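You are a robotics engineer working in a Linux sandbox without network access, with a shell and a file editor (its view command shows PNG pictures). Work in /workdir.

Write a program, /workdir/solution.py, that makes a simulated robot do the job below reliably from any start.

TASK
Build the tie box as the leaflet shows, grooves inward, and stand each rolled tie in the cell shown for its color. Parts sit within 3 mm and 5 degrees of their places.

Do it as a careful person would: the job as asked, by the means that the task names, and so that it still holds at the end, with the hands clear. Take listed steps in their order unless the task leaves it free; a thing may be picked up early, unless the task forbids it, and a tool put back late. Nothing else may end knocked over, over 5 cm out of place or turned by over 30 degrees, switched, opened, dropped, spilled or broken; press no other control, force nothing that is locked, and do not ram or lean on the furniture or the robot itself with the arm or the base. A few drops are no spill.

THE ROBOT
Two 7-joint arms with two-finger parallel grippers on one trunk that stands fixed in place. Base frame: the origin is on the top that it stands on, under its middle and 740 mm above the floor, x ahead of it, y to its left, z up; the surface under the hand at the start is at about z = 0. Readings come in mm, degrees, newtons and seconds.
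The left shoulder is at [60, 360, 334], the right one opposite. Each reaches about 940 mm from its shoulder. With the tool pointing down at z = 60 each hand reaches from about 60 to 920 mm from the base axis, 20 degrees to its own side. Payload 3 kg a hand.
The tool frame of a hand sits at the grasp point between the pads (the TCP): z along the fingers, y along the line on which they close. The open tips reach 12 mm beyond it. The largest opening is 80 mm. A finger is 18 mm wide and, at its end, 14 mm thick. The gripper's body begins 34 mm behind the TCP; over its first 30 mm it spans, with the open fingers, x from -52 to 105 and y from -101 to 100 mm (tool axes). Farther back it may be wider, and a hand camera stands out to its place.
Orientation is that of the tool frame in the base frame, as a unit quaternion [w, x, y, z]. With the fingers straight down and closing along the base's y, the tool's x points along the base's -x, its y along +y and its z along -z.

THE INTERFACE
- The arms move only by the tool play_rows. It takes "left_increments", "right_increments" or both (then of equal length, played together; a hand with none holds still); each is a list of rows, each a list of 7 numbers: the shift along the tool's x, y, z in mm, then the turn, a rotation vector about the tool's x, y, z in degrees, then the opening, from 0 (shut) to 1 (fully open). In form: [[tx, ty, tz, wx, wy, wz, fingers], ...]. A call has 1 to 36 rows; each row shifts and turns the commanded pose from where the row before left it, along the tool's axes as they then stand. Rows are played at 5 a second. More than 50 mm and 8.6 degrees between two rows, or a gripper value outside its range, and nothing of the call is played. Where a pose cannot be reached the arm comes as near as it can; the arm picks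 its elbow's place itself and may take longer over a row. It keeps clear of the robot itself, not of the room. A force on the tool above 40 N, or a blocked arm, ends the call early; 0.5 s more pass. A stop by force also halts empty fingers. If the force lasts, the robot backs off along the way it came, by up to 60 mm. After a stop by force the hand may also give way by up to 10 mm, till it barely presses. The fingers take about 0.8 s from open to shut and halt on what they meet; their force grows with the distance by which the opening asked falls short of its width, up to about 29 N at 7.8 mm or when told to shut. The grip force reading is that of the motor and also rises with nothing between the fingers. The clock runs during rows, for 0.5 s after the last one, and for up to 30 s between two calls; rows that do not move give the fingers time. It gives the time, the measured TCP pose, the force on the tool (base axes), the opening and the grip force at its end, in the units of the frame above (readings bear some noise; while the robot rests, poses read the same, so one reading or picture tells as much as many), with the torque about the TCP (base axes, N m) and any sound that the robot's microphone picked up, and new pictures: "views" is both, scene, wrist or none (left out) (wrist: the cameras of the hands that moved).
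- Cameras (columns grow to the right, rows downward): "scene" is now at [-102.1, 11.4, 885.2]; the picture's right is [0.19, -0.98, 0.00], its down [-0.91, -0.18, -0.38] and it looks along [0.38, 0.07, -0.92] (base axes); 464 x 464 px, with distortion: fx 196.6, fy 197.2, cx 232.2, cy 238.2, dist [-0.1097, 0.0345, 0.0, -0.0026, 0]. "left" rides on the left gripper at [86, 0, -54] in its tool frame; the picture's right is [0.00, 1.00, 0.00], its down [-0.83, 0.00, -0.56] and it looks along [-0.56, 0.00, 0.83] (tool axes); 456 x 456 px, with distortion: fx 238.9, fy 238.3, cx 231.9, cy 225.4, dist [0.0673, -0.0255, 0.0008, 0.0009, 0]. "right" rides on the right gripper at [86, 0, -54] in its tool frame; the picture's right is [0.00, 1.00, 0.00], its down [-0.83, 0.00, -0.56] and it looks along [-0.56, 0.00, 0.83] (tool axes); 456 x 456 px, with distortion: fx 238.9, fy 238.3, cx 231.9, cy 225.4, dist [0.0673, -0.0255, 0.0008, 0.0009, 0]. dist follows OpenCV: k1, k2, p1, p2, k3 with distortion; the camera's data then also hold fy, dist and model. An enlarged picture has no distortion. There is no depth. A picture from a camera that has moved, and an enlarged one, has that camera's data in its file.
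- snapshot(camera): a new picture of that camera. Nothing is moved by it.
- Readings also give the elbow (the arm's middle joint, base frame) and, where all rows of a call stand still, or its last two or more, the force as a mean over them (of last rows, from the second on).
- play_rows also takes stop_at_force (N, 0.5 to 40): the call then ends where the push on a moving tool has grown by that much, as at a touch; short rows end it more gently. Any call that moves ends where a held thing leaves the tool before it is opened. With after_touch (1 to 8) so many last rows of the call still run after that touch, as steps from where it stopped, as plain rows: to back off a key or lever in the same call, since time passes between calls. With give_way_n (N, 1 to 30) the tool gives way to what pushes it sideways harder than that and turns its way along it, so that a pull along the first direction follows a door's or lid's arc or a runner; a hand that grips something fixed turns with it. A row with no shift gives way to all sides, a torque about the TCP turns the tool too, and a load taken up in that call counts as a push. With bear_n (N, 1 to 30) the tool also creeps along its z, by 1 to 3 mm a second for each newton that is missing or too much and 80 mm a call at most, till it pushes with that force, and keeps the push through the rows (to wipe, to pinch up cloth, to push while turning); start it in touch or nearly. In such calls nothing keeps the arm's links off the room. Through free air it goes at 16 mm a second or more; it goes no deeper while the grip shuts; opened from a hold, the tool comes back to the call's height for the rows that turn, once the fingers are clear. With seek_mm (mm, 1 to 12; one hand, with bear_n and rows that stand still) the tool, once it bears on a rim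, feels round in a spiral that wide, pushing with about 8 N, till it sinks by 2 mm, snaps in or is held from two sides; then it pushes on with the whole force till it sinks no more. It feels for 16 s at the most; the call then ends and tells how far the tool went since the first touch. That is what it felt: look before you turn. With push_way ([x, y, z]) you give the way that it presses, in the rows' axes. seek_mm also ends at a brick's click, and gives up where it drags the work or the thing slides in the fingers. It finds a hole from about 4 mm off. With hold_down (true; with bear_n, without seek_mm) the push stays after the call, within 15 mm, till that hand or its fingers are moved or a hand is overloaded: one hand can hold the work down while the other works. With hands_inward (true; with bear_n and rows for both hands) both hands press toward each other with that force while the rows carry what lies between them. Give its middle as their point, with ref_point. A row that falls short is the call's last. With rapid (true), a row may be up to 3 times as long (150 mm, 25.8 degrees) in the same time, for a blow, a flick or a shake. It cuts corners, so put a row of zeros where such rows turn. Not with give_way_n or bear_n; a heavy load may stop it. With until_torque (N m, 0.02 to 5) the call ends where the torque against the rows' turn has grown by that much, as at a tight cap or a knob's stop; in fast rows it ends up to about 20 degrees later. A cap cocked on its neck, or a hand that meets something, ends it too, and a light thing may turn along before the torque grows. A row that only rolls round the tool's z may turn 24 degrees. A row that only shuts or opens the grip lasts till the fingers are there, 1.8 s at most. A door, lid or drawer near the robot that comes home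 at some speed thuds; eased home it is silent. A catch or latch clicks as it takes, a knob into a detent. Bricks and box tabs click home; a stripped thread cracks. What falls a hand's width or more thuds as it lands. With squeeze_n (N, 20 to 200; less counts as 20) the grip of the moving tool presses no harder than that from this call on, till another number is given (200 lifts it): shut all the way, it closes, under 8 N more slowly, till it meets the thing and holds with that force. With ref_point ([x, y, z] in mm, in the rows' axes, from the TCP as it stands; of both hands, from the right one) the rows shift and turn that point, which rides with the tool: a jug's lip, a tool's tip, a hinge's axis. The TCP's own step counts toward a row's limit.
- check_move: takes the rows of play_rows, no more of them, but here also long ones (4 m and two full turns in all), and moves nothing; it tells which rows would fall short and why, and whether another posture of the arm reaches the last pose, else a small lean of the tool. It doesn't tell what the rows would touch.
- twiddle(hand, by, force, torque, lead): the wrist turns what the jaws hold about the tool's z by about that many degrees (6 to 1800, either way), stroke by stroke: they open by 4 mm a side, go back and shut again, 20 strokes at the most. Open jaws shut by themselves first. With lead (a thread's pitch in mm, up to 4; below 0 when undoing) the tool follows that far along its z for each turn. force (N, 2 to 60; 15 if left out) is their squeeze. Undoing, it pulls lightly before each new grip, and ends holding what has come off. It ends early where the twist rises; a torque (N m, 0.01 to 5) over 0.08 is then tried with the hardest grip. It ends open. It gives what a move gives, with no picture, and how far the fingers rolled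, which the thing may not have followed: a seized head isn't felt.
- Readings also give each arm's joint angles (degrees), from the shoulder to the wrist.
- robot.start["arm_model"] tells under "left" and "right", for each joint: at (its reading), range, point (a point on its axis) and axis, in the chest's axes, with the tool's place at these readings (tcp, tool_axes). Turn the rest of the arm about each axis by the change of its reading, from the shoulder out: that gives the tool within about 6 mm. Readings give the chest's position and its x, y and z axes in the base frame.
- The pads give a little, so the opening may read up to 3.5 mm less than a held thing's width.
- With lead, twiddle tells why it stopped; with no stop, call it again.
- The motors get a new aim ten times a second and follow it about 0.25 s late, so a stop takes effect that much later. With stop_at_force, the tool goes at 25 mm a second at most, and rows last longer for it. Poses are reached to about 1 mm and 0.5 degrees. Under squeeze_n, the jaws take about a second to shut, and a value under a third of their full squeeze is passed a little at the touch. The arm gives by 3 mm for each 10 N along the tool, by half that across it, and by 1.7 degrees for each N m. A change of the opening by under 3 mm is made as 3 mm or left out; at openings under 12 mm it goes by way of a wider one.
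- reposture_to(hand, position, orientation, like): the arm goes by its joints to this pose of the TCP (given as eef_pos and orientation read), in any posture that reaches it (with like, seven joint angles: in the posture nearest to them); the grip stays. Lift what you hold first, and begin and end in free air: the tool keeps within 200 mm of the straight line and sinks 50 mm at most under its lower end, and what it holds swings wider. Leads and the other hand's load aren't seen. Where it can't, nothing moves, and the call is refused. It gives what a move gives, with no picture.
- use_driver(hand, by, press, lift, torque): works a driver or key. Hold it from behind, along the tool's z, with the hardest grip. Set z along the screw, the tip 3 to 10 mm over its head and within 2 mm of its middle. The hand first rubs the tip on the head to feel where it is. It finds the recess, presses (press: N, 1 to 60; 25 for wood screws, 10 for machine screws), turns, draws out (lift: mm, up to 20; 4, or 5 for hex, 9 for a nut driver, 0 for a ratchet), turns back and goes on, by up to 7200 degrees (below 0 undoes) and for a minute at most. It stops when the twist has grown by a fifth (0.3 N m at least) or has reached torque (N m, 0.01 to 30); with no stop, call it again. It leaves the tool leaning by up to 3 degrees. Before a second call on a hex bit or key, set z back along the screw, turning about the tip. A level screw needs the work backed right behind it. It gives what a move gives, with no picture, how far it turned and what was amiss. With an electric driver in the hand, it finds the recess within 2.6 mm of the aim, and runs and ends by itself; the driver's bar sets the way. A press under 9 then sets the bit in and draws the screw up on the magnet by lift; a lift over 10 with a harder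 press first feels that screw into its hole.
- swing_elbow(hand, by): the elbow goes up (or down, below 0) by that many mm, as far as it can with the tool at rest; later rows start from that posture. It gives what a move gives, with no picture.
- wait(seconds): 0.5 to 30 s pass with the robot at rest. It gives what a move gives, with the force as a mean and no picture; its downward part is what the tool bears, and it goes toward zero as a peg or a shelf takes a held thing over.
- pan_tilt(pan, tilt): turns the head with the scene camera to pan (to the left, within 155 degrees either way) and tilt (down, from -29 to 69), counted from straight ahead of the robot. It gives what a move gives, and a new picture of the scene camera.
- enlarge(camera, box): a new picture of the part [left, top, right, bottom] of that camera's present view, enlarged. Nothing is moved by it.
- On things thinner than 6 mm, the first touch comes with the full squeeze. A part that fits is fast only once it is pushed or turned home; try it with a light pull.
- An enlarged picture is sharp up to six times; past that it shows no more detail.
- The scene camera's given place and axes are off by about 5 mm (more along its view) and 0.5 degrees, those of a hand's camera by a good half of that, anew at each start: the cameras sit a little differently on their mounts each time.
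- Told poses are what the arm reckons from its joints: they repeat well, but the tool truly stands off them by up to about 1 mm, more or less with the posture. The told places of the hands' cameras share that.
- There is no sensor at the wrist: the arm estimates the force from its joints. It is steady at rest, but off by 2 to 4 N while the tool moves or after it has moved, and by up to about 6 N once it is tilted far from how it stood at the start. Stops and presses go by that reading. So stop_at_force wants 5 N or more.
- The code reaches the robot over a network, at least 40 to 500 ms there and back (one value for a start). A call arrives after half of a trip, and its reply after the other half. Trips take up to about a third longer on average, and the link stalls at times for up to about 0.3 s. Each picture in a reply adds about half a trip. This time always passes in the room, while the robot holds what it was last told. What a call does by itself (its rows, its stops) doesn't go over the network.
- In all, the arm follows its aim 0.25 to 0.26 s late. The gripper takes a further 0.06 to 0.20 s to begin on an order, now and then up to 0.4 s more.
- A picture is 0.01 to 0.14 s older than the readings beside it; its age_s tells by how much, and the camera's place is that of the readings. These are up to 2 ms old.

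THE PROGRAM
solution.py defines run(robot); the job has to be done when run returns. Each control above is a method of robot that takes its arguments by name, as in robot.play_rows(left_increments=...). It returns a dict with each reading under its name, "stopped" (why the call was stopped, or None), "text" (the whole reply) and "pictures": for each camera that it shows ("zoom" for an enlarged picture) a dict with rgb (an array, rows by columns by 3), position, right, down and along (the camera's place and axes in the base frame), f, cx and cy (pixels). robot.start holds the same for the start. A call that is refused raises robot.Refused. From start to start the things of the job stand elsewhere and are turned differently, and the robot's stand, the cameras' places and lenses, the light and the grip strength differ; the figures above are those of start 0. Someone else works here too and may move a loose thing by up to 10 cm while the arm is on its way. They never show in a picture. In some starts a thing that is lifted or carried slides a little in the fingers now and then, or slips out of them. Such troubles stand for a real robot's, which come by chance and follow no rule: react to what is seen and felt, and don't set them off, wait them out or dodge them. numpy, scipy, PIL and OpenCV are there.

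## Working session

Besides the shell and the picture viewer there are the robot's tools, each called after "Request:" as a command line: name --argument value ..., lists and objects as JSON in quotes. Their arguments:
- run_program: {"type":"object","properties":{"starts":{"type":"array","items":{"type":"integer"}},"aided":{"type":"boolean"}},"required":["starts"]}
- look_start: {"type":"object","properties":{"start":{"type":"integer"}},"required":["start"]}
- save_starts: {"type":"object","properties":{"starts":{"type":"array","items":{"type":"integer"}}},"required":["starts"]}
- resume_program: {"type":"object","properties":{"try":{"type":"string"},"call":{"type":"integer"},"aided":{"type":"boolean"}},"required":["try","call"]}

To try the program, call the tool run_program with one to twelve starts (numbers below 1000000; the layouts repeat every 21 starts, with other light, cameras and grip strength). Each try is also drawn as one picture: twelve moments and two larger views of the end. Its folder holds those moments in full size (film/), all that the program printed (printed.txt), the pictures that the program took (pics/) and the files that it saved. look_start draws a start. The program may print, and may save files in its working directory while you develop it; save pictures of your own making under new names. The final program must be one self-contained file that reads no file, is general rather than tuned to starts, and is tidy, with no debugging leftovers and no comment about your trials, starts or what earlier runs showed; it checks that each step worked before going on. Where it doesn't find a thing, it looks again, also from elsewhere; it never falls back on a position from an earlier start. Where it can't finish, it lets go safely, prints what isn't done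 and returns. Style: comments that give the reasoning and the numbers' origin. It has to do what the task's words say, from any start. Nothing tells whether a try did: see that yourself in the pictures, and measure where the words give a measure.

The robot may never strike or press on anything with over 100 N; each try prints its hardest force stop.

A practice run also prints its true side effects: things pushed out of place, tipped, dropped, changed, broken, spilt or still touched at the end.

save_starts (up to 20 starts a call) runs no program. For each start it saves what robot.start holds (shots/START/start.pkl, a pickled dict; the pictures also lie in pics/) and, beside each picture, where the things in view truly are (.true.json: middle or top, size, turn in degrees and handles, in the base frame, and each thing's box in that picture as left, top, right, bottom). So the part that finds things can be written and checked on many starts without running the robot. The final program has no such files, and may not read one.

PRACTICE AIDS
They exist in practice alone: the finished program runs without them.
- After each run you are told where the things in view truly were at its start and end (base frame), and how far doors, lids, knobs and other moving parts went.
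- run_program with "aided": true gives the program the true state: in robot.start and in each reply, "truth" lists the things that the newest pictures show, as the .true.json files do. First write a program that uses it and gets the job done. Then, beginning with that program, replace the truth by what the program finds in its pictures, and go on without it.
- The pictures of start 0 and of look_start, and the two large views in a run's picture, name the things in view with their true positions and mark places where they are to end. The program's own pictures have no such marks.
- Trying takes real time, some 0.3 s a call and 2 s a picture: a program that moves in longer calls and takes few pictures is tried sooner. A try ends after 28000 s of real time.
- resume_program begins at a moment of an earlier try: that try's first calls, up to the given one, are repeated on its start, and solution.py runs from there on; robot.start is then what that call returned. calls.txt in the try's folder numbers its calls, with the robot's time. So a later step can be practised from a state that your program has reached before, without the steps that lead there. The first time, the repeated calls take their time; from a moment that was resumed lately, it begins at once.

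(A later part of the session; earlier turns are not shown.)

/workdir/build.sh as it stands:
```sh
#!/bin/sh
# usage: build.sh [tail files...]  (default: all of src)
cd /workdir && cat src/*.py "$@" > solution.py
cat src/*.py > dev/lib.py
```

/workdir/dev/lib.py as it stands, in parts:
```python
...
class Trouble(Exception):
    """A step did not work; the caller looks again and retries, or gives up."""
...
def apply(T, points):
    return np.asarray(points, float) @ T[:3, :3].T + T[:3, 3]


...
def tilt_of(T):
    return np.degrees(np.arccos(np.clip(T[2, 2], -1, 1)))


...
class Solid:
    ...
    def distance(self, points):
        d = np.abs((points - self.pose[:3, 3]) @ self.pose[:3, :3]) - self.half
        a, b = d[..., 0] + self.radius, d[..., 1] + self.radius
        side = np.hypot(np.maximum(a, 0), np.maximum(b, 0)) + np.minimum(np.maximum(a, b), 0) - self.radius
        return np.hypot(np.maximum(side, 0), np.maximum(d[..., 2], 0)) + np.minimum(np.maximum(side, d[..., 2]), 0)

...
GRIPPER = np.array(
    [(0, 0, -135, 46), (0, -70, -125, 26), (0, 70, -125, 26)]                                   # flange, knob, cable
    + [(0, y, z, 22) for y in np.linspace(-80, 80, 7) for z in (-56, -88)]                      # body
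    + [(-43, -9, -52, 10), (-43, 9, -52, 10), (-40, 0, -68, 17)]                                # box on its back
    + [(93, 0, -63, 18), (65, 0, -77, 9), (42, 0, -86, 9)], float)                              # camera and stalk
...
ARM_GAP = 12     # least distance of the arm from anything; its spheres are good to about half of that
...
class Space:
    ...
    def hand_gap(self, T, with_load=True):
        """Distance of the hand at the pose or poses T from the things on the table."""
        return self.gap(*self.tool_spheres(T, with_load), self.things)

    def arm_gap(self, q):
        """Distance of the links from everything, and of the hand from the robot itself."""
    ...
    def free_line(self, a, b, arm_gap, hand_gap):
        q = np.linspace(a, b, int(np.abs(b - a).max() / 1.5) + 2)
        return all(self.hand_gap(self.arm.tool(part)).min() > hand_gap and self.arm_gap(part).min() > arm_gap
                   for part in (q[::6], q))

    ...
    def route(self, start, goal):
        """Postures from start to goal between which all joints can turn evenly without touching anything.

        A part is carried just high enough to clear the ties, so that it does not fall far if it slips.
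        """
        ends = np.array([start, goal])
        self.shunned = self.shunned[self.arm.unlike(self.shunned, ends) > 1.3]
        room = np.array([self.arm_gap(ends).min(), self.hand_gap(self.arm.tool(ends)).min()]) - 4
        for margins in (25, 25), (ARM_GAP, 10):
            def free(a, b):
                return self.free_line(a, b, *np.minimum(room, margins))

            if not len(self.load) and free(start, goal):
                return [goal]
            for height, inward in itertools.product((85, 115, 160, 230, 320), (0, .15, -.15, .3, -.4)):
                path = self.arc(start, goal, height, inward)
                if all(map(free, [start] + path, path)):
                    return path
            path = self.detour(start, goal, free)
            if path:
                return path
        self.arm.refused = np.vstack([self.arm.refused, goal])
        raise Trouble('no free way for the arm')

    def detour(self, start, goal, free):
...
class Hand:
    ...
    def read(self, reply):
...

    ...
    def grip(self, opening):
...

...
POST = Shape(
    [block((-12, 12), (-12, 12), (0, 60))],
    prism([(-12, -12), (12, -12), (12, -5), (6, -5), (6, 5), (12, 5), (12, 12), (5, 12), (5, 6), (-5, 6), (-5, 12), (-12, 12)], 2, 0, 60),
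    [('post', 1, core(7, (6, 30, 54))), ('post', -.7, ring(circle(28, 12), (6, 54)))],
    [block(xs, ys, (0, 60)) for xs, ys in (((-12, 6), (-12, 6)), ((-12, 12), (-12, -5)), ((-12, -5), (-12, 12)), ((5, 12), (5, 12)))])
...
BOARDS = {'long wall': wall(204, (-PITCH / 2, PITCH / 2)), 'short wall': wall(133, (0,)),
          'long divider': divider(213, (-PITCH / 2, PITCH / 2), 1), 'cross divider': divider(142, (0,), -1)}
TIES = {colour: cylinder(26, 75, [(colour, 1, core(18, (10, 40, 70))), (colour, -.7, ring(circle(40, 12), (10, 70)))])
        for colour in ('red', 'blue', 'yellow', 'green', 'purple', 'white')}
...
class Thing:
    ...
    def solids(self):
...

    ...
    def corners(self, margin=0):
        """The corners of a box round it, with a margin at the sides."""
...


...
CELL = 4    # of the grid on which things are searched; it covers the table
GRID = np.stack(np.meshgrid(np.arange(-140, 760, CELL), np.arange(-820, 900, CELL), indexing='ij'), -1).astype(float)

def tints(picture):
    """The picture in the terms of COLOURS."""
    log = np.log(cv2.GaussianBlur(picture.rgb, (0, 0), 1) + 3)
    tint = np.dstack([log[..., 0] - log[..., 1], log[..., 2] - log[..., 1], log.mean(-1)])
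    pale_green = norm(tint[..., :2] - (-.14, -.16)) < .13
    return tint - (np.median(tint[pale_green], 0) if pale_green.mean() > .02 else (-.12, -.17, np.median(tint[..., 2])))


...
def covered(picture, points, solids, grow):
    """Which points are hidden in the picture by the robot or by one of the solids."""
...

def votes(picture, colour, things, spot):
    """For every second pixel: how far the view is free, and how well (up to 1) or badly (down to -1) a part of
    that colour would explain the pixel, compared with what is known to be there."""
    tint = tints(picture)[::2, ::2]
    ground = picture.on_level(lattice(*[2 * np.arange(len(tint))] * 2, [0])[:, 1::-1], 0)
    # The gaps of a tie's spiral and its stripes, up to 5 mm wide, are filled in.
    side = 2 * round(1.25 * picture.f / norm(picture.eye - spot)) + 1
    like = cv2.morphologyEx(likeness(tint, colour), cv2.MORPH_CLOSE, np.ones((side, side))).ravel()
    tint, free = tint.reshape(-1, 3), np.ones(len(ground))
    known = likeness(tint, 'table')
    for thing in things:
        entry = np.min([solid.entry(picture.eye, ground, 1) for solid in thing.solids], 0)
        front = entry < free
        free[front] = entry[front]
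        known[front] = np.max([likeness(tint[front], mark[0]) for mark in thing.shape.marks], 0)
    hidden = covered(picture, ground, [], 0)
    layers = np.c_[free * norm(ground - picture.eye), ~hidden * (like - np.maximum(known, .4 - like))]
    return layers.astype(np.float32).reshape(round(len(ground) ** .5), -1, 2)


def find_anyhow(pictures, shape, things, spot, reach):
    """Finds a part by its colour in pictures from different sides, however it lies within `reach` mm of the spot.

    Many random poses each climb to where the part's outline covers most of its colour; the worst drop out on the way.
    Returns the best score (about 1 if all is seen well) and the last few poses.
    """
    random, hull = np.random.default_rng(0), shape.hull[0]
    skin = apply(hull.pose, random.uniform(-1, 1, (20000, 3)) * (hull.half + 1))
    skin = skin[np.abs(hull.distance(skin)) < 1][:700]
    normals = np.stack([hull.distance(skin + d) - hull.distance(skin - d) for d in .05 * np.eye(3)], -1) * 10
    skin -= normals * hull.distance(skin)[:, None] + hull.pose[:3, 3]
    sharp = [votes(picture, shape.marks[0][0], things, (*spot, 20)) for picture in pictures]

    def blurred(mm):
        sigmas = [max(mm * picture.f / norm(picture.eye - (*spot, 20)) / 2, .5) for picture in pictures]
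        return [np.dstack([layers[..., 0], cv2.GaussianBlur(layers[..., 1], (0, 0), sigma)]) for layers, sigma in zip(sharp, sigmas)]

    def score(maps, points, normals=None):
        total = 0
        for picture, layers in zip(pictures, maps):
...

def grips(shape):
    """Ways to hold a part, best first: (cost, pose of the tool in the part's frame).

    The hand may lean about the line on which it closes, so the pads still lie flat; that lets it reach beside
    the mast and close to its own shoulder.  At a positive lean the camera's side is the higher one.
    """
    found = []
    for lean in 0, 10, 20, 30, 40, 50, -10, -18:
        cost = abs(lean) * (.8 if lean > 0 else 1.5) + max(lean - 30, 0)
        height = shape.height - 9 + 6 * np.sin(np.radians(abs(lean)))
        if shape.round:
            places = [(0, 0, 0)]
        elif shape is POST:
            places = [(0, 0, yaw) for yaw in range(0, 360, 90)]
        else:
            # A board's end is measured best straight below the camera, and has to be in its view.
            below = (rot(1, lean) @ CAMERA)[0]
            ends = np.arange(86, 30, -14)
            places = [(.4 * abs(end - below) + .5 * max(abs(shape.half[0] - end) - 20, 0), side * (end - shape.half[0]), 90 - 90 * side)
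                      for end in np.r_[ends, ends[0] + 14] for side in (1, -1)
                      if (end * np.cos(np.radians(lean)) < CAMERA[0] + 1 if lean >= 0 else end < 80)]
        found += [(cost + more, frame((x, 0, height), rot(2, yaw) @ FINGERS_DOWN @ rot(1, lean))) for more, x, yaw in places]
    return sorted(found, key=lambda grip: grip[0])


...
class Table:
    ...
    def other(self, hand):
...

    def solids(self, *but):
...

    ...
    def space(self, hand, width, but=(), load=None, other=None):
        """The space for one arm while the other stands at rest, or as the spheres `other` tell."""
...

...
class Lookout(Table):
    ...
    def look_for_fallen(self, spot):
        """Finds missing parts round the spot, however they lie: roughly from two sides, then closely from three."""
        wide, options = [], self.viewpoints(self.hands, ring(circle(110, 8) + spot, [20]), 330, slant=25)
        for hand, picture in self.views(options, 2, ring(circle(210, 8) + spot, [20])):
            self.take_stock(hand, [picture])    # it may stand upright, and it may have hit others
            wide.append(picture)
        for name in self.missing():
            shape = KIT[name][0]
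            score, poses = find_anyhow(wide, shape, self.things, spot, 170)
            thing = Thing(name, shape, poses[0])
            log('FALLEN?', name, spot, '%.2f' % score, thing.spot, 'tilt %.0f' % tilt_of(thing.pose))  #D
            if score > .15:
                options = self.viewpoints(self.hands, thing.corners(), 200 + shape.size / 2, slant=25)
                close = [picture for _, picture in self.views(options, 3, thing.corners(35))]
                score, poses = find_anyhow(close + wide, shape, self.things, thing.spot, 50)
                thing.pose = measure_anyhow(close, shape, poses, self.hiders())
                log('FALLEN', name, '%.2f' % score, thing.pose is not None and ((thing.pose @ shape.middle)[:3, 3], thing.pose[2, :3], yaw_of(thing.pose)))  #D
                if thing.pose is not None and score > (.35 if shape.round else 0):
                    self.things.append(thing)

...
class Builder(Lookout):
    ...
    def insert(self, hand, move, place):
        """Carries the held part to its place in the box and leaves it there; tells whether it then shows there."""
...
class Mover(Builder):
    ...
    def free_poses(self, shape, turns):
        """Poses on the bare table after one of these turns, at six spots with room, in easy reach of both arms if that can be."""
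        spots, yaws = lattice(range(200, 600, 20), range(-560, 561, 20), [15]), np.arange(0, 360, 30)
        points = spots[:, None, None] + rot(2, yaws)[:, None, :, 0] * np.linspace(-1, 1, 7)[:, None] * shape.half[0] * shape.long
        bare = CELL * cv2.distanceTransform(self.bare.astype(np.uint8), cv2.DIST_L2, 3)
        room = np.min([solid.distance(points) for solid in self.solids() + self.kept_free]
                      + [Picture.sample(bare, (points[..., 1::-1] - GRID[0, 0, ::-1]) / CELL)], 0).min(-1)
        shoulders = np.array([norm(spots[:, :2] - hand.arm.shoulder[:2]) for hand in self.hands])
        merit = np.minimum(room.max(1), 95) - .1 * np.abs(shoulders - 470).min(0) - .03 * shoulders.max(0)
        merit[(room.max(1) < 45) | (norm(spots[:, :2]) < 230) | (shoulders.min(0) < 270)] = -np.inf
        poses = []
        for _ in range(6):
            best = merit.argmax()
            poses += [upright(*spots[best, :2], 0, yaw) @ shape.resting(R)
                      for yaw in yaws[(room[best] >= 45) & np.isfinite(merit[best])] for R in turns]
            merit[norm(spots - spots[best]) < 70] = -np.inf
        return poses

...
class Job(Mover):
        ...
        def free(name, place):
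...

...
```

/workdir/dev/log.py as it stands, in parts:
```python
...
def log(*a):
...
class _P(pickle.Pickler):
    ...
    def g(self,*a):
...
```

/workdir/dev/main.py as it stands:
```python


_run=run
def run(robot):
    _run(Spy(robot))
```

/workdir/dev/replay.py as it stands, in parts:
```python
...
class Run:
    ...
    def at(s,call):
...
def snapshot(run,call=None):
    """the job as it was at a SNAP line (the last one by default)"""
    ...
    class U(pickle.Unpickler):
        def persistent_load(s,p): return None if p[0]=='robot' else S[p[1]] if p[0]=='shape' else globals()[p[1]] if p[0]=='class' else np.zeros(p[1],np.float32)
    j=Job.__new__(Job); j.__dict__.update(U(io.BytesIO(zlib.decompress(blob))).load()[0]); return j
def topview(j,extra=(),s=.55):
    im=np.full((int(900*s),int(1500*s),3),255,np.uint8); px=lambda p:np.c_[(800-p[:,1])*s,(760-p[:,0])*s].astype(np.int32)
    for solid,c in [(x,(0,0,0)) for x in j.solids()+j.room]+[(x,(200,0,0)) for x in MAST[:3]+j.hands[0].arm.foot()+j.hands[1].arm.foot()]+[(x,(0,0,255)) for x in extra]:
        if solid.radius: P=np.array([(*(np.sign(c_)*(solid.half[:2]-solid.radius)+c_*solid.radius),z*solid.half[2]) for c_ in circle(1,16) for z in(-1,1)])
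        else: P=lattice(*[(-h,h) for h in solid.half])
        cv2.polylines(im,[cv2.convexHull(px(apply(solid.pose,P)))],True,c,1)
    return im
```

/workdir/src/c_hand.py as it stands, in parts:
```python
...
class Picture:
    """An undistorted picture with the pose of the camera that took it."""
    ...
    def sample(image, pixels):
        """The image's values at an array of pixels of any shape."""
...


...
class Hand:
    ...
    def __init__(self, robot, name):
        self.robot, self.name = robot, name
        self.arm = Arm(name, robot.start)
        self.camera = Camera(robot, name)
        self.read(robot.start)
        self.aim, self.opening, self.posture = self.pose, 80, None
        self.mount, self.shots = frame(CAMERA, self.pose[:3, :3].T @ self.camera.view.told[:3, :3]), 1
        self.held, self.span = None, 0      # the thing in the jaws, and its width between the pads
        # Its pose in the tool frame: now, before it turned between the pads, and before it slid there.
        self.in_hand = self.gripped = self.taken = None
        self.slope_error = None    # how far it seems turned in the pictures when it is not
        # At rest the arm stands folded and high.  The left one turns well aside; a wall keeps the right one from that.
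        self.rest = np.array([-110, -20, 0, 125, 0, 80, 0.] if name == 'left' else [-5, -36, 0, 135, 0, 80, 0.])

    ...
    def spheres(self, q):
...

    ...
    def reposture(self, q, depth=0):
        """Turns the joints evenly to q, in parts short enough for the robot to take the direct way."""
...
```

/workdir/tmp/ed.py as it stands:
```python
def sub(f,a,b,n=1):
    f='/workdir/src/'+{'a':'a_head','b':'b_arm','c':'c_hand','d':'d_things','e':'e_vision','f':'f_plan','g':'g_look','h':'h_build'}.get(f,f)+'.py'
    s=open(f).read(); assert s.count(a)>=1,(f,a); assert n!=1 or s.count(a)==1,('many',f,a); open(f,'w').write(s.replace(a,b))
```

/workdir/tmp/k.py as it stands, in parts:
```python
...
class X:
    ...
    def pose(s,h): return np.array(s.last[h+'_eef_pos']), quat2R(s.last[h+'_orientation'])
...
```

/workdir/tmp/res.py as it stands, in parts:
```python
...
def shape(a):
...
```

```bash
cd /workdir && python - <<'E'
import sys; sys.path.insert(0,'tmp')
from ed import *
sub('f',"""        height = shape.height - 9 + 6 * np.sin(np.radians(abs(lean)))
""","""        # A board creeps between the pads unless they lie on it with all their corners.
        height = shape.height - (10 if shape.long else 9 - 6 * np.sin(np.radians(abs(lean))))
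""")
sub('f',"""    return sorted(found, key=lambda grip: grip[0])
""","""    return sorted((grip for grip in found if (shape.hull[0].distance(apply(grip[1], GRIPPER[:, :3])) > GRIPPER[:, 3]).all()),
                  key=lambda grip: grip[0])
""")
sub('f',"def grips(shape):","@functools.cache\ndef grips(shape):")
E
./build.sh dev/log.py dev/main.py; python - <<'E'
import builtins; builtins.log=print
exec(open('/workdir/dev/lib.py').read())
import collections
for n,s in {**BOARDS,'post':POST,'tie':TIES['red']}.items(): print(n,dict(collections.Counter(int(round(np.degrees(np.arcsin(g[2,0])))) for c,g in grips(s))))
E
grep -n -E "=====|DROPPED|FALLEN|Trouble|REFUSED|SNAP|STOP|short by" runs/026_start22/log.txt | cut -c1-190 | tail -42
```

```text
long wall {0: 8, 10: 8, 20: 8, -10: 6, 30: 10, -18: 6}
short wall {0: 8, 10: 8, 20: 8, -10: 6, 30: 10, -18: 6, 40: 4, 50: 4}
long divider {0: 8, 10: 8, 20: 8, -10: 6, 30: 10, -18: 6}
cross divider {0: 8, 10: 8, 20: 8, -10: 6, 30: 10, -18: 6, 40: 4, 50: 4}
post {0: 4, 10: 4, -10: 4, 20: 4, 30: 4, -18: 4, 40: 4, 50: 4}
tie {0: 1, 10: 1, -10: 1, 20: 1, 30: 1, -18: 1, 40: 1, 50: 1}
675:FALLEN corner post 0.98 False
688:FALLEN? corner post [  48. -132.] 1.00 [-128.01 -225.08] tilt 97
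699:FALLEN corner post 0.86 False
713:FALLEN? corner post [  56. -128.] 1.00 [-122.27 -225.08] tilt 94
721:FALLEN corner post 0.88 False
739:FALLEN? corner post [  52. -132.] 0.88 [-138.25 -145.91] tilt 93
747:FALLEN corner post 0.66 False
764:FALLEN? corner post [  44. -136.] 1.05 [-132.79 -232.59] tilt 83
772:FALLEN corner post 0.96 False
785:FALLEN? corner post [  48. -132.] 1.01 [-127.24 -226.05] tilt 95
795:FALLEN corner post 0.86 False
810:FALLEN? corner post [  32. -140.] 0.93 [-145.62 -212.14] tilt 80
822:FALLEN corner post 0.88 False
835:FALLEN? corner post [  20. -144.] 1.05 [-154.5 -234.4] tilt 101
844:FALLEN corner post 0.98 False
860:FALLEN? corner post [  28. -140.] 0.94 [-148.13 -212.93] tilt 85
872:FALLEN corner post 0.88 False
885:FALLEN? corner post [  20. -144.] 1.04 [-152.94 -235.7 ] tilt 101
894:FALLEN corner post 0.95 False
907:FALLEN? corner post [  48. -132.] 1.03 [-125.78 -223.61] tilt 101
917:FALLEN corner post 0.89 False
933:FALLEN? corner post [  20. -144.] 0.92 [-164.43 -214.68] tilt 76
946:FALLEN corner post 0.89 False
959:FALLEN? corner post [  48. -132.] 1.04 [-127.35 -225.33] tilt 99
969:FALLEN corner post 0.87 False
982:FALLEN? corner post [  48. -132.] 1.02 [-127.46 -225.12] tilt 99
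992:FALLEN corner post 0.88 False
1008:FALLEN? corner post [  20. -144.] 0.92 [-166.14 -214.41] tilt 74
1021:FALLEN corner post 0.90 False
1036:FALLEN? corner post [  36. -136.] 0.77 [-128.47 -190.33] tilt 90
1039:#878 reposture_to REFUSED it found no way there; nothing moved [ 97.52 -49.24  34.59 106.21  -4.44  80.79  34.49]
1051:FALLEN corner post 0.88 False
1063:FALLEN? corner post [  20. -148.] 0.95 [-122.36 -234.15] tilt 79
1083:FALLEN corner post 0.89 False
1089:    raise Trouble('no free way for the arm')
1090:<run_path>.Trouble: no free way for the arm
1092:SNAP 922 free_hands
1098:    raise Trouble('no free way for the arm')
1099:<run_path>.Trouble: no free way for the arm
1109:    raise Trouble('a step keeps failing')
1110:<run_path>.Trouble: a step keeps failing
1112:SNAP 924 free_hands
```

```bash
cd /workdir && grep -n -E "=====|DROPPED|FALLEN|Trouble:" runs/026_start22/log.txt | cut -c1-170 | head -16; sed -n 764,773p runs/026_start22/log.txt | cut -c1-120; sed -n 745,763p runs/026_start22/log.txt | grep pic; cat tmp/v.py
```

```text
62:===== slide [-108.5   73.     0. ] [35.43 22.56 -0.01]
82:===== corner post left 1 lean 0 [ 0.  0. 51.] [108.5  73. ]
124:===== corner post right 1 lean 0 [ 0.  0. 51.] [108.5 -73. ]
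149:<run_path>.Trouble: the right arm was stopped: stopped (right hand): the held thing left the tool; the commanded pose is now the measured one
152:DROPPED corner post [364.7 -96.2 139.9]
168:FALLEN? corner post [364.74 -96.16] 0.58 [ 306.29 -160.64] tilt 93
177:FALLEN corner post 0.78 (array([ 305.37, -160.56,   12.  ]), array([ 0.,  1., -0.]), np.float64(96.65696279425225))
183:===== set aside corner post ('left', 50, array([ 0.  ,  4.41, 49.35]), array([-0.  , -0.88, -0.47]))
201:===== set aside corner post ('left', 63, array([ 3.21, -0.  , 50.83]), array([-0.64,  0.  , -0.77]))
215:===== set down corner post left [500. 540.] 29.999999999999996 tilt 0
231:===== corner post right 18 lean 0 [ 0.  0. 51.] [-108.5  -73. ]
272:===== corner post left 24 lean 20 [ 0.    0.   53.05] [108.5 -73. ]
319:===== corner post left 31 lean 0 [ 0.  0. 51.] [-108.5   73. ]
342:<run_path>.Trouble: the left arm was stopped: stopped (left hand): the held thing left the tool; the commanded pose is now the measured one
345:DROPPED corner post [ 92.9 -97.2 106.3]
357:FALLEN? corner post [ 93.04 -97.52] 0.83 [-161.32  -91.95] tilt 58
FALLEN? corner post [  44. -136.] 1.05 [-132.79 -232.59] tilt 83
#631 t1049 rep r [-186. -202.  146.] [142. -11.   6. 161.   0.  52.  -3.] OFF 3.8 
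#633 pic right [134, 60, 326, 252]
#634 t1052 rep r [-163. -180.  146.] [139. -13.  -2. 163.   8.  50.  12.] OFF 4.7 
#636 pic right [129, 66, 321, 258]
#637 t1054 rep r [-194. -233.  146.] [148. -14.  10. 164.  -8.  50. -17.]  
#639 pic right [126, 56, 327, 257]
  anyhow 0.21 1060 [0, 0, 0]
FALLEN corner post 0.96 False
#640 t1065 rep r [ -71. -140.  247.] [135. -30.  -0. 161. -20.  77.  19.]  
#616 pic right [135, 64, 324, 253]
#623 pic right [62, 18, 394, 350]
#624 pic right [187, 121, 263, 197]
#629 pic right [110, 0, 437, 327]
#630 pic right [192, 129, 274, 211]
import sys; sys.path.insert(0,'dev')
from replay import *
r=Run(sys.argv[1]); cols=int(sys.argv[2]); sc=float(sys.argv[3])
grid([show(*r.at(int(c)),scale=sc) for c in sys.argv[4:]],cols)
```

```bash
cd /workdir && sed -n 343,368p runs/026_start22/log.txt | cut -c1-140; python - <<'E'
import re
L=open('/workdir/runs/026_start22/log.txt').read().split('\n')
c=[l.split()[0][1:] for l in L[345:366] if ' pic ' in l]; print(c)
import os; os.system('OMP_NUM_THREADS=1 python tmp/v.py 026_start22 3 0.8 '+' '.join(c[:3]))
E
```

```text
SNAP 262 free_hands
DROPPED corner post [ 92.9 -97.2 106.3]
#265 t383 rows l 2 [ 92.9 -97.2 106.3] F [ 0. -1. -2.] T [ 0.05  0.   -0.07] w 13.0 left joints allow a turn about the tool's z of: [100.0, 
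#266 t385 rows l 1 [ 93.3 -96.7 124.7] F [ 0.4 -1.2 -1.2] T [ 0.09 -0.02 -0.06] w 13.0 left joints allow a turn about the tool's z of: [100.
#267 t387 rep l [ 109. -125.  274.] [  60.   -7.   24.  135.    3.   51. -158.] OFF 3.1 
#269 pic left [53, 0, 406, 353]
  locate white tie 0.72 True [  37.5 -233. ] [-1.  -2.5  0. ]
#270 t390 rep l [106. -50. 274.] [  72.  -20.   12.  148.    4.   51. -130.]  
#271 t392 rep l [110. -37. 274.] [  74.  -22.    9.  150.    4.   51. -100.]  
#272 t393 rep l [121. -81. 274.] [ 80. -13.   3. 142.   1.  51. -68.] OFF 2.1 
#274 pic left [54, 0, 405, 351]
#275 pic left [196, 173, 272, 249]
  locate corner post 0.30 False [  51.27 -128.25] [  7.27   3.75 111.04]
FALLEN? corner post [ 93.04 -97.52] 0.83 [-161.32  -91.95] tilt 58
TROUBLE Traceback (most recent call last):
  File "solution.py", line 1411, in go
    for posture in self.space(hand, hand.width, (), load, idle.spheres(idle.q)).route(hand.q, q):
                   ~~~~~~~~~~~~~~~~~~~~~~~~~~~~~~~~~~~~~~~~~~~~~~~~~~~~~~~~~~~~~~~~~~^^^^^^^^^^^
  File "solution.py", line 433, in route
    raise Trouble('no free way for the arm')
<run_path>.Trouble: no free way for the arm

SNAP 275 free_hands
#278 t418 rep l [ 147. -132.  247.] [ 86.   7. -16. 124.  32.  70.  -2.]  
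#280 pic left [112, 0, 434, 322]
['269', '274', '275']
```

View /workdir/tmp/m.png

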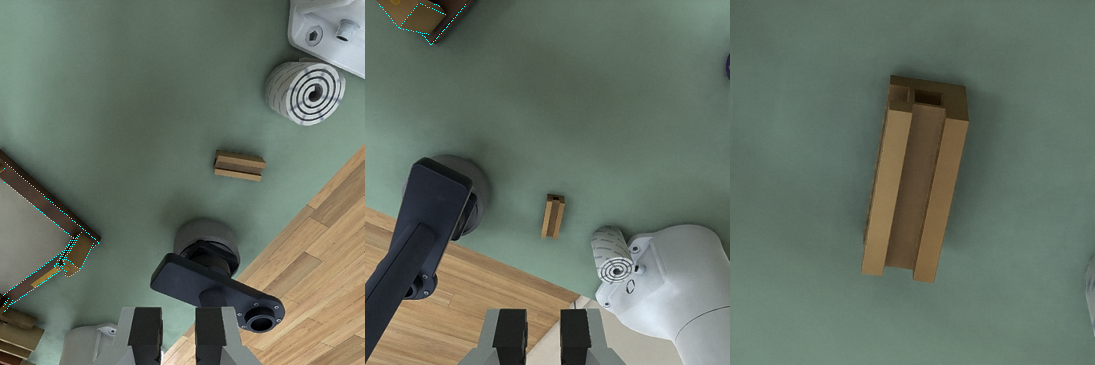

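```bash
cd /workdir && sed -n 1064,1082p runs/026_start22/log.txt | grep -v pic | cut -c1-140; OMP_NUM_THREADS=1 python - <<'E'
import sys; sys.path.insert(0,'dev')
from replay import *
j=snapshot('026_start22',922)
for h in j.hands:
    idle=j.other(h); sp=j.space(h,h.width,(),None,idle.spheres(idle.q))
    print(h.name,h.q,h.pose[:3,3],'gap',sp.arm_gap(h.q),sp.hand_gap(h.pose),'refused',len(h.arm.refused)); print(h.arm.refused.round())
E
for r in 026_start29 026_start35; do echo $r; grep -n -B7 -E "Trouble: (no free|.*cannot go there)" runs/$r/log.txt | grep -E "rep |rows|Trouble:|REFUSED|=====|File.*in (view|go_and|inspect|take|insert|free_hands|set_down|look)" | cut -c1-230 | head -8; done
```

```text
#901 t1509 rep r [-143. -173.  195.] [139. -21.   5. 161. -11.  63. -44.] OFF 4.2 
#902 t1510 rep r [-175. -204.  150.] [143. -14.   4. 163.  -0.  52.  -3.] OFF 4.3 
#905 t1514 rep r [-144. -142.  395.] [120. -44.  12. 147.   4.  84.  -3.] OFF 2.9 
#906 t1516 rep r [-38. -83. 498.] [ 93. -58.   9. 144.  10.  80.  -1.] OFF 2.0 
#907 t1518 rep r [ 262. -102.  482.] [ 43. -47.   5. 140.   6.  80.  -1.]  
#908 t1520 rep r [ 423. -392.  454.] [ -5. -36.  -0. 135.   0.  80.  -0.]  
#910 t1526 rep l [545. 524. 760.] [-38. -26.  21. 102. -32.  55. -40.]  
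#911 t1528 rep l [674. 209. 522.] [  8.  -7.  11. 116. -74.  41. -83.]  
#912 t1530 rep l [ 471. -156.  319.] [  41.   11.    5.  118.  -93.    6. -123.]  
#913 t1532 rep l [  64. -175.  137.] [  75.   28.   -3.  120. -112.  -30. -163.]  
#914 t1533 rep l [ -66. -175.  137.] [  83.   26.    5.  123. -107.  -19. -156.]  
#917 t1538 rep l [-162. -240.  124.] [  74.   37.   28.  113. -101.    1. -155.]  
#918 t1539 rep l [-142. -368.  284.] [  68.   35.   42.   99.  -94.   24. -169.]  
#919 t1541 rep l [-141. -257.  163.] [  53.   58.   70.  100.  -59.   68. -189.]  
#920 t1542 rep l [-113. -229.  163.] [  45.   55.   72.  109.  -60.   65. -189.]  
  anyhow 0.10 288 [0, 0, 0]
left [  45.2   55.1   72.1  108.7  -59.4   65.  -188.6] [-113.02 -228.51  162.76] gap 15.839854546976568 150.75050729987024 refused 4
[[  75.   49.   48.   89.  -22.   87.  -17.]
 [  66.   44.   49.   99.  -39.   56.  -20.]
 [  77.   68.   61.   68.  -46.  104.   70.]
 [-110.  -20.    0.  125.    0.   80.    0.]]
right [ -4.9 -35.9  -0.1 134.9   0.   80.1  -0.1] [ 423.3 -391.9  454. ] gap 35.659080849298505 441.9375466290101 refused 0
[]
026_start29
2287-#1408 t2004 rows l 3 [  49.  -225.3   93.8] F [-0.3 -0.4  1.3] T [ 0.23 -0.03 -0.21] w 66.0 left hand out of reach, approached as far as the arm can: row 2 (row 2: the arm would meet the robot's body; short by 8.0 mm and 0.0 
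2294:<run_path>.Trouble: the left arm cannot go there
2338-#1427 t2032 rows l 3 [  50.3 -219.3   90.9] F [-0.1 -0.2  0.3] T [ 0.03 -0.05 -0.2 ] w 66.0 left hand out of reach, approached as far as the arm can: row 2 (row 2: the arm would meet the robot's body; short by 5.0 mm and 0.0 
2345:<run_path>.Trouble: the left arm cannot go there
026_start35
1949-#1258 reposture_to REFUSED it found no way there; nothing moved [ 20.45  26.61  77.26 122.78 -22.04  88.55  13.13]
1956:<run_path>.Trouble: the left arm cannot go there: it found no way there; nothing moved
1979-#1264 t1690 rows l 2 [355.8 137.3 233.5] F [-0.8 -0.1 -0.8] T [ 0.11 -0.15 -0.01] w 65.9 left joints allow a turn about the tool's z of: [210.0, -120.0] 
1986:<run_path>.Trouble: no free way for the arm
```

```bash
cd /workdir && python - <<'E'
import sys; sys.path.insert(0,'tmp')
from ed import *
sub('e',"""def tints(picture):""","""def look_up(values, points):
    \"\"\"What a map on the grid holds at these points.\"\"\"
    return Picture.sample(values.astype(np.float32), (points[..., 1::-1] - GRID[0, 0, ::-1]) / CELL)


def tints(picture):""")
sub('i_job',"""[Picture.sample(bare, (points[..., 1::-1] - GRID[0, 0, ::-1]) / CELL)]""","[look_up(bare, points)]")
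sub('i_job',"""        room = np.min([solid.distance(points) for solid in self.solids() + self.kept_free]
                      + [look_up(bare, points)], 0).min(-1)""","""        room = np.min([solid.distance(points) for solid in self.solids() + self.kept_free] + [look_up(bare, points)], 0).min(-1)""")
sub('e',"def votes(picture, colour, things, spot):","def votes(picture, colour, things, on_table, spot):")
sub('e',"    hidden = covered(picture, ground, [], 0)\n    layers","    hidden = covered(picture, ground, [], 0) | (look_up(on_table, ground) < 1)    # the floor is as brown as the parts\n    layers")
sub('e',"def find_anyhow(pictures, shape, things, spot, reach):","def find_anyhow(pictures, shape, things, on_table, spot, reach):")
sub('e',"votes(picture, shape.marks[0][0], things, (*spot, 20))","votes(picture, shape.marks[0][0], things, on_table, (*spot, 20))")
sub('g',"find_anyhow(wide, shape, self.things, spot, 170)","find_anyhow(wide, shape, self.things, self.on_table, spot, 170)")
sub('g',"find_anyhow(close + wide, shape, self.things, thing.spot, 50)","find_anyhow(close + wide, shape, self.things, self.on_table, thing.spot, 50)")
sub('g',"""            for posture in self.space(hand, hand.width, (), load, idle.spheres(idle.q)).route(hand.q, q):
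                hand.reposture(posture)
""","""            space = self.space(hand, hand.width, (), load, idle.spheres(idle.q))
            hand.trail = hand.trail * (not space.free_line(hand.q, hand.rest, ARM_GAP, 10)) + [hand.q]
            path = space.route(hand.q, q) or space.route_back(hand.trail, q)
            if not path:
                hand.arm.refused = np.vstack([hand.arm.refused, q])
                raise Trouble(f'no free way for the {hand.name} arm')
            for posture in path:
                hand.reposture(posture)
                hand.trail.append(posture)
""")
sub('c',"""        self.held, self.span = None, 0 ""","""        self.trail = []                     # the postures by which the arm has come since it last stood in the open
        self.held, self.span = None, 0 """)
sub('b',"""        self.arm.refused = np.vstack([self.arm.refused, goal])
        raise Trouble('no free way for the arm')
""","""        return None

    def route_back(self, trail, goal):
        \"\"\"A route that first leaves a narrow place the way the arm came, as far as that is still free.\"\"\"
        back = [b for _, b in itertools.takewhile(lambda ends: self.free_line(*ends, 5, 5), zip(trail[::-1], trail[-2::-1]))]
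        onward = back and self.route(back[-1], goal)
        return onward and back + onward
""")
sub('b',"""        \"\"\"Postures from start to goal between which all joints can turn evenly without touching anything.
""","""        \"\"\"Postures from start to goal between which all joints can turn evenly without touching anything, or None.
""")
E
grep -n "on_table" src/*.py | cut -c1-170; ./build.sh dev/log.py dev/main.py; cat > tmp/t1.py <<'E'
import sys; sys.path.insert(0,'dev')
from replay import *
j=snapshot('026_start22',262); r=Run('026_start22')
xs=GRID[j.on_table]; print(xs.min(0),xs.max(0))
ps=[r.at(c)[2] for c in (269,274)]
s,poses=find_anyhow(ps,POST,j.things,j.on_table,np.array([93.,-97]),170); print(s,(poses[0]@POST.middle)[:3,3],tilt_of(poses[0]))
E
OMP_NUM_THREADS=1 python tmp/t1.py
```

```text
src/e_vision.py:270:def votes(picture, colour, things, on_table, spot):
src/e_vision.py:285:    hidden = covered(picture, ground, [], 0) | (look_up(on_table, ground) < 1)    # the floor is as brown as the parts
src/e_vision.py:290:def find_anyhow(pictures, shape, things, on_table, spot, reach):
src/e_vision.py:301:    sharp = [votes(picture, shape.marks[0][0], things, on_table, (*spot, 20)) for picture in pictures]
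src/g_look.py:16:        self.on_table = self.bare = True    # on the grid: the table, and where nothing unknown lies on it
src/g_look.py:176:            shape, allowed = KIT[name][0], self.on_table
src/g_look.py:190:            self.leads.append(evidence.patch(KIT[name][0].marks[0][0], self.on_table))
src/g_look.py:193:            self.bare = self.on_table & (cv2.blur(seen - table, (5, 5)) < .7)
src/g_look.py:203:            score, poses = find_anyhow(wide, shape, self.things, self.on_table, spot, 170)
src/g_look.py:209:                score, poses = find_anyhow(close + wide, shape, self.things, self.on_table, thing.spot, 50)
src/g_look.py:263:        self.on_table = ((GRID > (xs[0], ys[0])) & (GRID < (xs[-1], ys[-1]))).all(-1)
src/g_look.py:266:        score, pose = evidence.best(CAN, self.on_table)
src/g_look.py:273:            score, pose = evidence.best(shape, self.on_table)
[ -76. -568.] [724. 800.]
0.5601258049338472 [  35.27 -136.93   12.43] 90.17020879188482
```

Request:
run_program --starts '[22,32,29,35]'

```text
start 22: the program ran to its end; ended at 1340 s after 902 calls; force stops 0; side effects: none; picture: runs/029_start22/film.png
truly, at the start (base frame, mm): tie box base middle [248.0, 124.0, 16.0], turned -113.0 degrees; corner post middle [271.0, -78.0, 30.0], turned -92.0 degrees; corner post middle [399.0, -108.0, 30.0], turned -172.0 degrees; corner post middle [94.0, -98.0, 30.0], turned 119.0 degrees; corner post middle [231.0, -146.0, 30.0], turned -16.0 degrees; long wall middle [276.0, 550.0, 33.0], turned -9.0 degrees; long wall middle [271.0, 515.0, 33.0], turned -9.0 degrees; long divider middle [265.0, 479.0, 31.0], turned -9.0 degrees; short wall middle [259.0, 444.0, 33.0], turned -9.0 degrees; short wall middle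 [254.0, 408.0, 33.0], turned -9.0 degrees; cross divider middle [248.0, 372.0, 31.0], turned -9.0 degrees; cross divider middle [242.0, 337.0, 31.0], turned -9.0 degrees; red silk tie middle [515.0, -304.0, 38.0], turned -62.0 degrees; blue silk tie middle [261.0, -331.0, 38.0], turned -110.0 degrees; yellow silk tie middle [415.0, -275.0, 38.0], turned 18.0 degrees; green silk tie middle [444.0, -43.0, 38.0], turned -171.0 degrees
truly, at the end (base frame, mm): tie box base middle [282.0, 146.0, 16.0], turned -113.0 degrees; corner post middle [259.0, 275.0, 48.0], turned -114.0 degrees; corner post middle [172.0, 75.0, 48.0], turned -24.0 degrees; corner post middle [392.0, 216.0, 48.0], turned 157.0 degrees; corner post middle [306.0, 17.0, 48.0], turned 66.0 degrees; long wall middle [215.0, 175.0, 43.0], turned -113.0 degrees; long wall middle [349.0, 117.0, 43.0], turned 66.0 degrees; long divider middle [282.0, 146.0, 41.0], turned -114.0 degrees; short wall middle [239.0, 46.0, 43.0], turned -23.0 degrees; short wall middle [325.0, 245.0, 43.0], turned 156.0 degrees; cross divider middle [296.0, 178.0, 41.0], turned -23.0 degrees; cross divider middle [268.0, 113.0, 41.0], turned -23.0 degrees; red silk tie middle [277.0, 225.0, 56.0], turned 20.0 degrees; blue silk tie middle [249.0, 160.0, 56.0], turned 151.0 degrees; yellow silk tie middle [221.0, 95.0, 56.0], turned 13.0 degrees; green silk tie middle [343.0, 197.0, 56.0], turned 90.0 degrees
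the right arm was stopped: stopped in row 3 (right hand): the held thing left the tool; the commanded pose is now the measured one; looking again
the left arm was stopped: stopped (left hand): the held thing left the tool; the commanded pose is now the measured one; looking again
the left arm cannot go there; looking again
the left arm cannot go there; looking again
The box is built and each tie stands in its cell.

start 32: the program ran to its end; ended at 1433 s after 951 calls; force stops 0; side effects: none; picture: runs/029_start32/film.png
truly, at the start (base frame, mm): tie box base middle [296.0, 228.0, 16.0], turned -7.0 degrees; corner post middle [443.0, 0.0, 30.0], turned 79.0 degrees; corner post middle [126.0, 102.0, 30.0], turned -77.0 degrees; corner post middle [188.0, 34.0, 30.0], turned -146.0 degrees; long wall middle [312.0, 594.0, 33.0], turned -2.0 degrees; long wall middle [311.0, 558.0, 33.0], turned -2.0 degrees; long divider middle [310.0, 522.0, 31.0], turned -2.0 degrees; short wall middle [309.0, 486.0, 33.0], turned -2.0 degrees; short wall middle [308.0, 450.0, 33.0], turned -2.0 degrees; cross divider middle [306.0, 414.0, 31.0], turned -2.0 degrees; cross divider middle [305.0, 378.0, 31.0], turned -2.0 degrees; red silk tie middle [348.0, 32.0, 38.0], turned 157.0 degrees; blue silk tie middle [101.0, -191.0, 38.0], turned -11.0 degrees; yellow silk tie middle [277.0, -178.0, 38.0], turned -12.0 degrees; green silk tie middle [232.0, -308.0, 38.0], turned -43.0 degrees; purple silk tie middle [212.0, -42.0, 38.0], turned 98.0 degrees
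truly, at the end (base frame, mm): tie box base middle [324.0, 205.0, 16.0], turned -6.0 degrees; corner post middle [208.0, 145.0, 48.0], turned -7.0 degrees; corner post middle [223.0, 290.0, 48.0], turned -96.0 degrees; corner post middle [439.0, 266.0, 48.0], turned 174.0 degrees; corner post middle [424.0, 121.0, 48.0], turned 85.0 degrees; long wall middle [315.0, 132.0, 43.0], turned -6.0 degrees; long wall middle [331.0, 279.0, 43.0], turned 174.0 degrees; long divider middle [323.0, 206.0, 41.0], turned -6.0 degrees; short wall middle [432.0, 194.0, 43.0], turned 84.0 degrees; short wall middle [215.0, 218.0, 43.0], turned -96.0 degrees; cross divider middle [288.0, 210.0, 41.0], turned 84.0 degrees; cross divider middle [359.0, 203.0, 41.0], turned -96.0 degrees; red silk tie middle [248.0, 179.0, 56.0], turned -150.0 degrees; blue silk tie middle [320.0, 170.0, 56.0], turned -123.0 degrees; yellow silk tie middle [390.0, 162.0, 56.0], turned -33.0 degrees; green silk tie middle [256.0, 249.0, 56.0], turned -124.0 degrees
the cross divider does not go home; looking again
the cross divider does not go home; looking again
the right arm was stopped: stopped in row 3 (right hand): the held thing left the tool; the commanded pose is now the measured one; looking again
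The box is built and each tie stands in its cell.

start 29: the program ran to its end; ended at 1302 s after 767 calls; force stops 0; side effects: none; picture: runs/029_start29/film.png
truly, at the start (base frame, mm): tie box base middle [269.0, 156.0, 16.0], turned 175.0 degrees; corner post middle [433.0, -232.0, 30.0], turned -118.0 degrees; corner post middle [297.0, -1.0, 30.0], turned 159.0 degrees; corner post middle [119.0, 22.0, 30.0], turned 17.0 degrees; corner post middle [288.0, -392.0, 30.0], turned 43.0 degrees; long wall middle [424.0, 529.0, 33.0], turned -20.0 degrees; long wall middle [412.0, 495.0, 33.0], turned -20.0 degrees; long divider middle [400.0, 461.0, 31.0], turned -20.0 degrees; short wall middle [387.0, 427.0, 33.0], turned -20.0 degrees; short wall middle [375.0, 393.0, 33.0], turned -20.0 degrees; cross divider middle [363.0, 359.0, 31.0], turned -20.0 degrees; cross divider middle [351.0, 325.0, 31.0], turned -20.0 degrees; red silk tie middle [198.0, 6.0, 38.0], turned -172.0 degrees; blue silk tie middle [280.0, -144.0, 38.0], turned -106.0 degrees; yellow silk tie middle [498.0, -324.0, 38.0], turned 97.0 degrees; green silk tie middle [48.0, -224.0, 38.0], turned 170.0 degrees
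truly, at the end (base frame, mm): tie box base middle [291.0, 137.0, 16.0], turned 175.0 degrees; corner post middle [188.0, 218.0, 48.0], turned -95.0 degrees; corner post middle [393.0, 55.0, 48.0], turned 86.0 degrees; corner post middle [405.0, 201.0, 48.0], turned 174.0 degrees; corner post middle [176.0, 72.0, 48.0], turned -5.0 degrees; long wall middle [284.0, 64.0, 43.0], turned -4.0 degrees; long wall middle [296.0, 210.0, 43.0], turned 175.0 degrees; long divider middle [290.0, 137.0, 41.0], turned -5.0 degrees; short wall middle [399.0, 128.0, 43.0], turned 85.0 degrees; short wall middle [182.0, 145.0, 43.0], turned -95.0 degrees; cross divider middle [255.0, 141.0, 41.0], turned -95.0 degrees; cross divider middle [325.0, 135.0, 41.0], turned 85.0 degrees; red silk tie middle [364.0, 167.0, 56.0], turned 4.0 degrees; blue silk tie middle [292.0, 173.0, 56.0], turned 144.0 degrees; yellow silk tie middle [222.0, 178.0, 56.0], turned -117.0 degrees; green silk tie middle [358.0, 96.0, 56.0], turned -135.0 degrees
the left arm cannot go there; looking again
the left arm cannot go there; looking again
The box is built and each tie stands in its cell.

start 35: the program ran to its end; ended at 1613 s after 1129 calls; force stops 0; side effects: none; picture: runs/029_start35/film.png
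truly, at the start (base frame, mm): tie box base middle [287.0, 195.0, 16.0], turned -76.0 degrees; corner post middle [93.0, 26.0, 30.0], turned 114.0 degrees; corner post middle [393.0, -112.0, 30.0], turned 72.0 degrees; corner post middle [70.0, -205.0, 30.0], turned -127.0 degrees; corner post middle [337.0, -275.0, 30.0], turned -3.0 degrees; long wall middle [279.0, 626.0, 33.0], turned -3.0 degrees; long wall middle [278.0, 590.0, 33.0], turned -3.0 degrees; long divider middle [276.0, 554.0, 31.0], turned -3.0 degrees; short wall middle [274.0, 518.0, 33.0], turned -3.0 degrees; short wall middle [272.0, 482.0, 33.0], turned -3.0 degrees; cross divider middle [270.0, 446.0, 31.0], turned -3.0 degrees; cross divider middle [268.0, 410.0, 31.0], turned -3.0 degrees; red silk tie middle [60.0, 120.0, 38.0], turned 87.0 degrees; blue silk tie middle [-27.0, -113.0, 38.0], turned 131.0 degrees; yellow silk tie middle [243.0, -15.0, 38.0], turned 85.0 degrees; green silk tie middle [106.0, -107.0, 38.0], turned 78.0 degrees
truly, at the end (base frame, mm): tie box base middle [308.0, 175.0, 16.0], turned -75.0 degrees; corner post middle [264.0, 52.0, 48.0], turned 15.0 degrees; corner post middle [210.0, 262.0, 48.0], turned -77.0 degrees; corner post middle [352.0, 299.0, 48.0], turned -165.0 degrees; corner post middle [406.0, 88.0, 48.0], turned 104.0 degrees; long wall middle [238.0, 156.0, 43.0], turned -75.0 degrees; long wall middle [380.0, 193.0, 43.0], turned 105.0 degrees; long divider middle [309.0, 175.0, 41.0], turned -76.0 degrees; short wall middle [336.0, 70.0, 43.0], turned 15.0 degrees; short wall middle [282.0, 281.0, 43.0], turned -166.0 degrees; cross divider middle [300.0, 209.0, 41.0], turned 15.0 degrees; cross divider middle [319.0, 140.0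, 41.0], turned 15.0 degrees; red silk tie middle [255.0, 234.0, 56.0], turned 30.0 degrees; blue silk tie middle [273.0, 165.0, 56.0], turned 145.0 degrees; yellow silk tie middle [293.0, 97.0, 56.0], turned -15.0 degrees; green silk tie middle [324.0, 253.0, 56.0], turned 92.0 degrees
the right arm was stopped: stopped in row 3 (right hand): the held thing left the tool; the commanded pose is now the measured one; looking again
the right arm was stopped: stopped in row 3 (right hand): the held thing left the tool; the commanded pose is now the measured one; looking again
the left arm was stopped: stopped in row 3 (left hand): the held thing left the tool; the commanded pose is now the measured one; looking again
the right arm was stopped: stopped (right hand): the held thing left the tool; the commanded pose is now the measured one; looking again
the right arm was stopped: stopped in row 4 (right hand): the held thing left the tool; the commanded pose is now the measured one; looking again
the left arm was stopped: stopped in row 4 (left hand): the held thing left the tool; the commanded pose is now the measured one; looking again
the left arm was stopped: stopped in row 4 (left hand): the held thing left the tool; the commanded pose is now the measured one; looking again
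the right arm was stopped: stopped (right hand): the held thing left the tool; the commanded pose is now the measured one; looking again
the left arm cannot go there: it found no way there; nothing moved; looking again
no free way for the left arm; looking again
The box is built and each tie stands in its cell.
```

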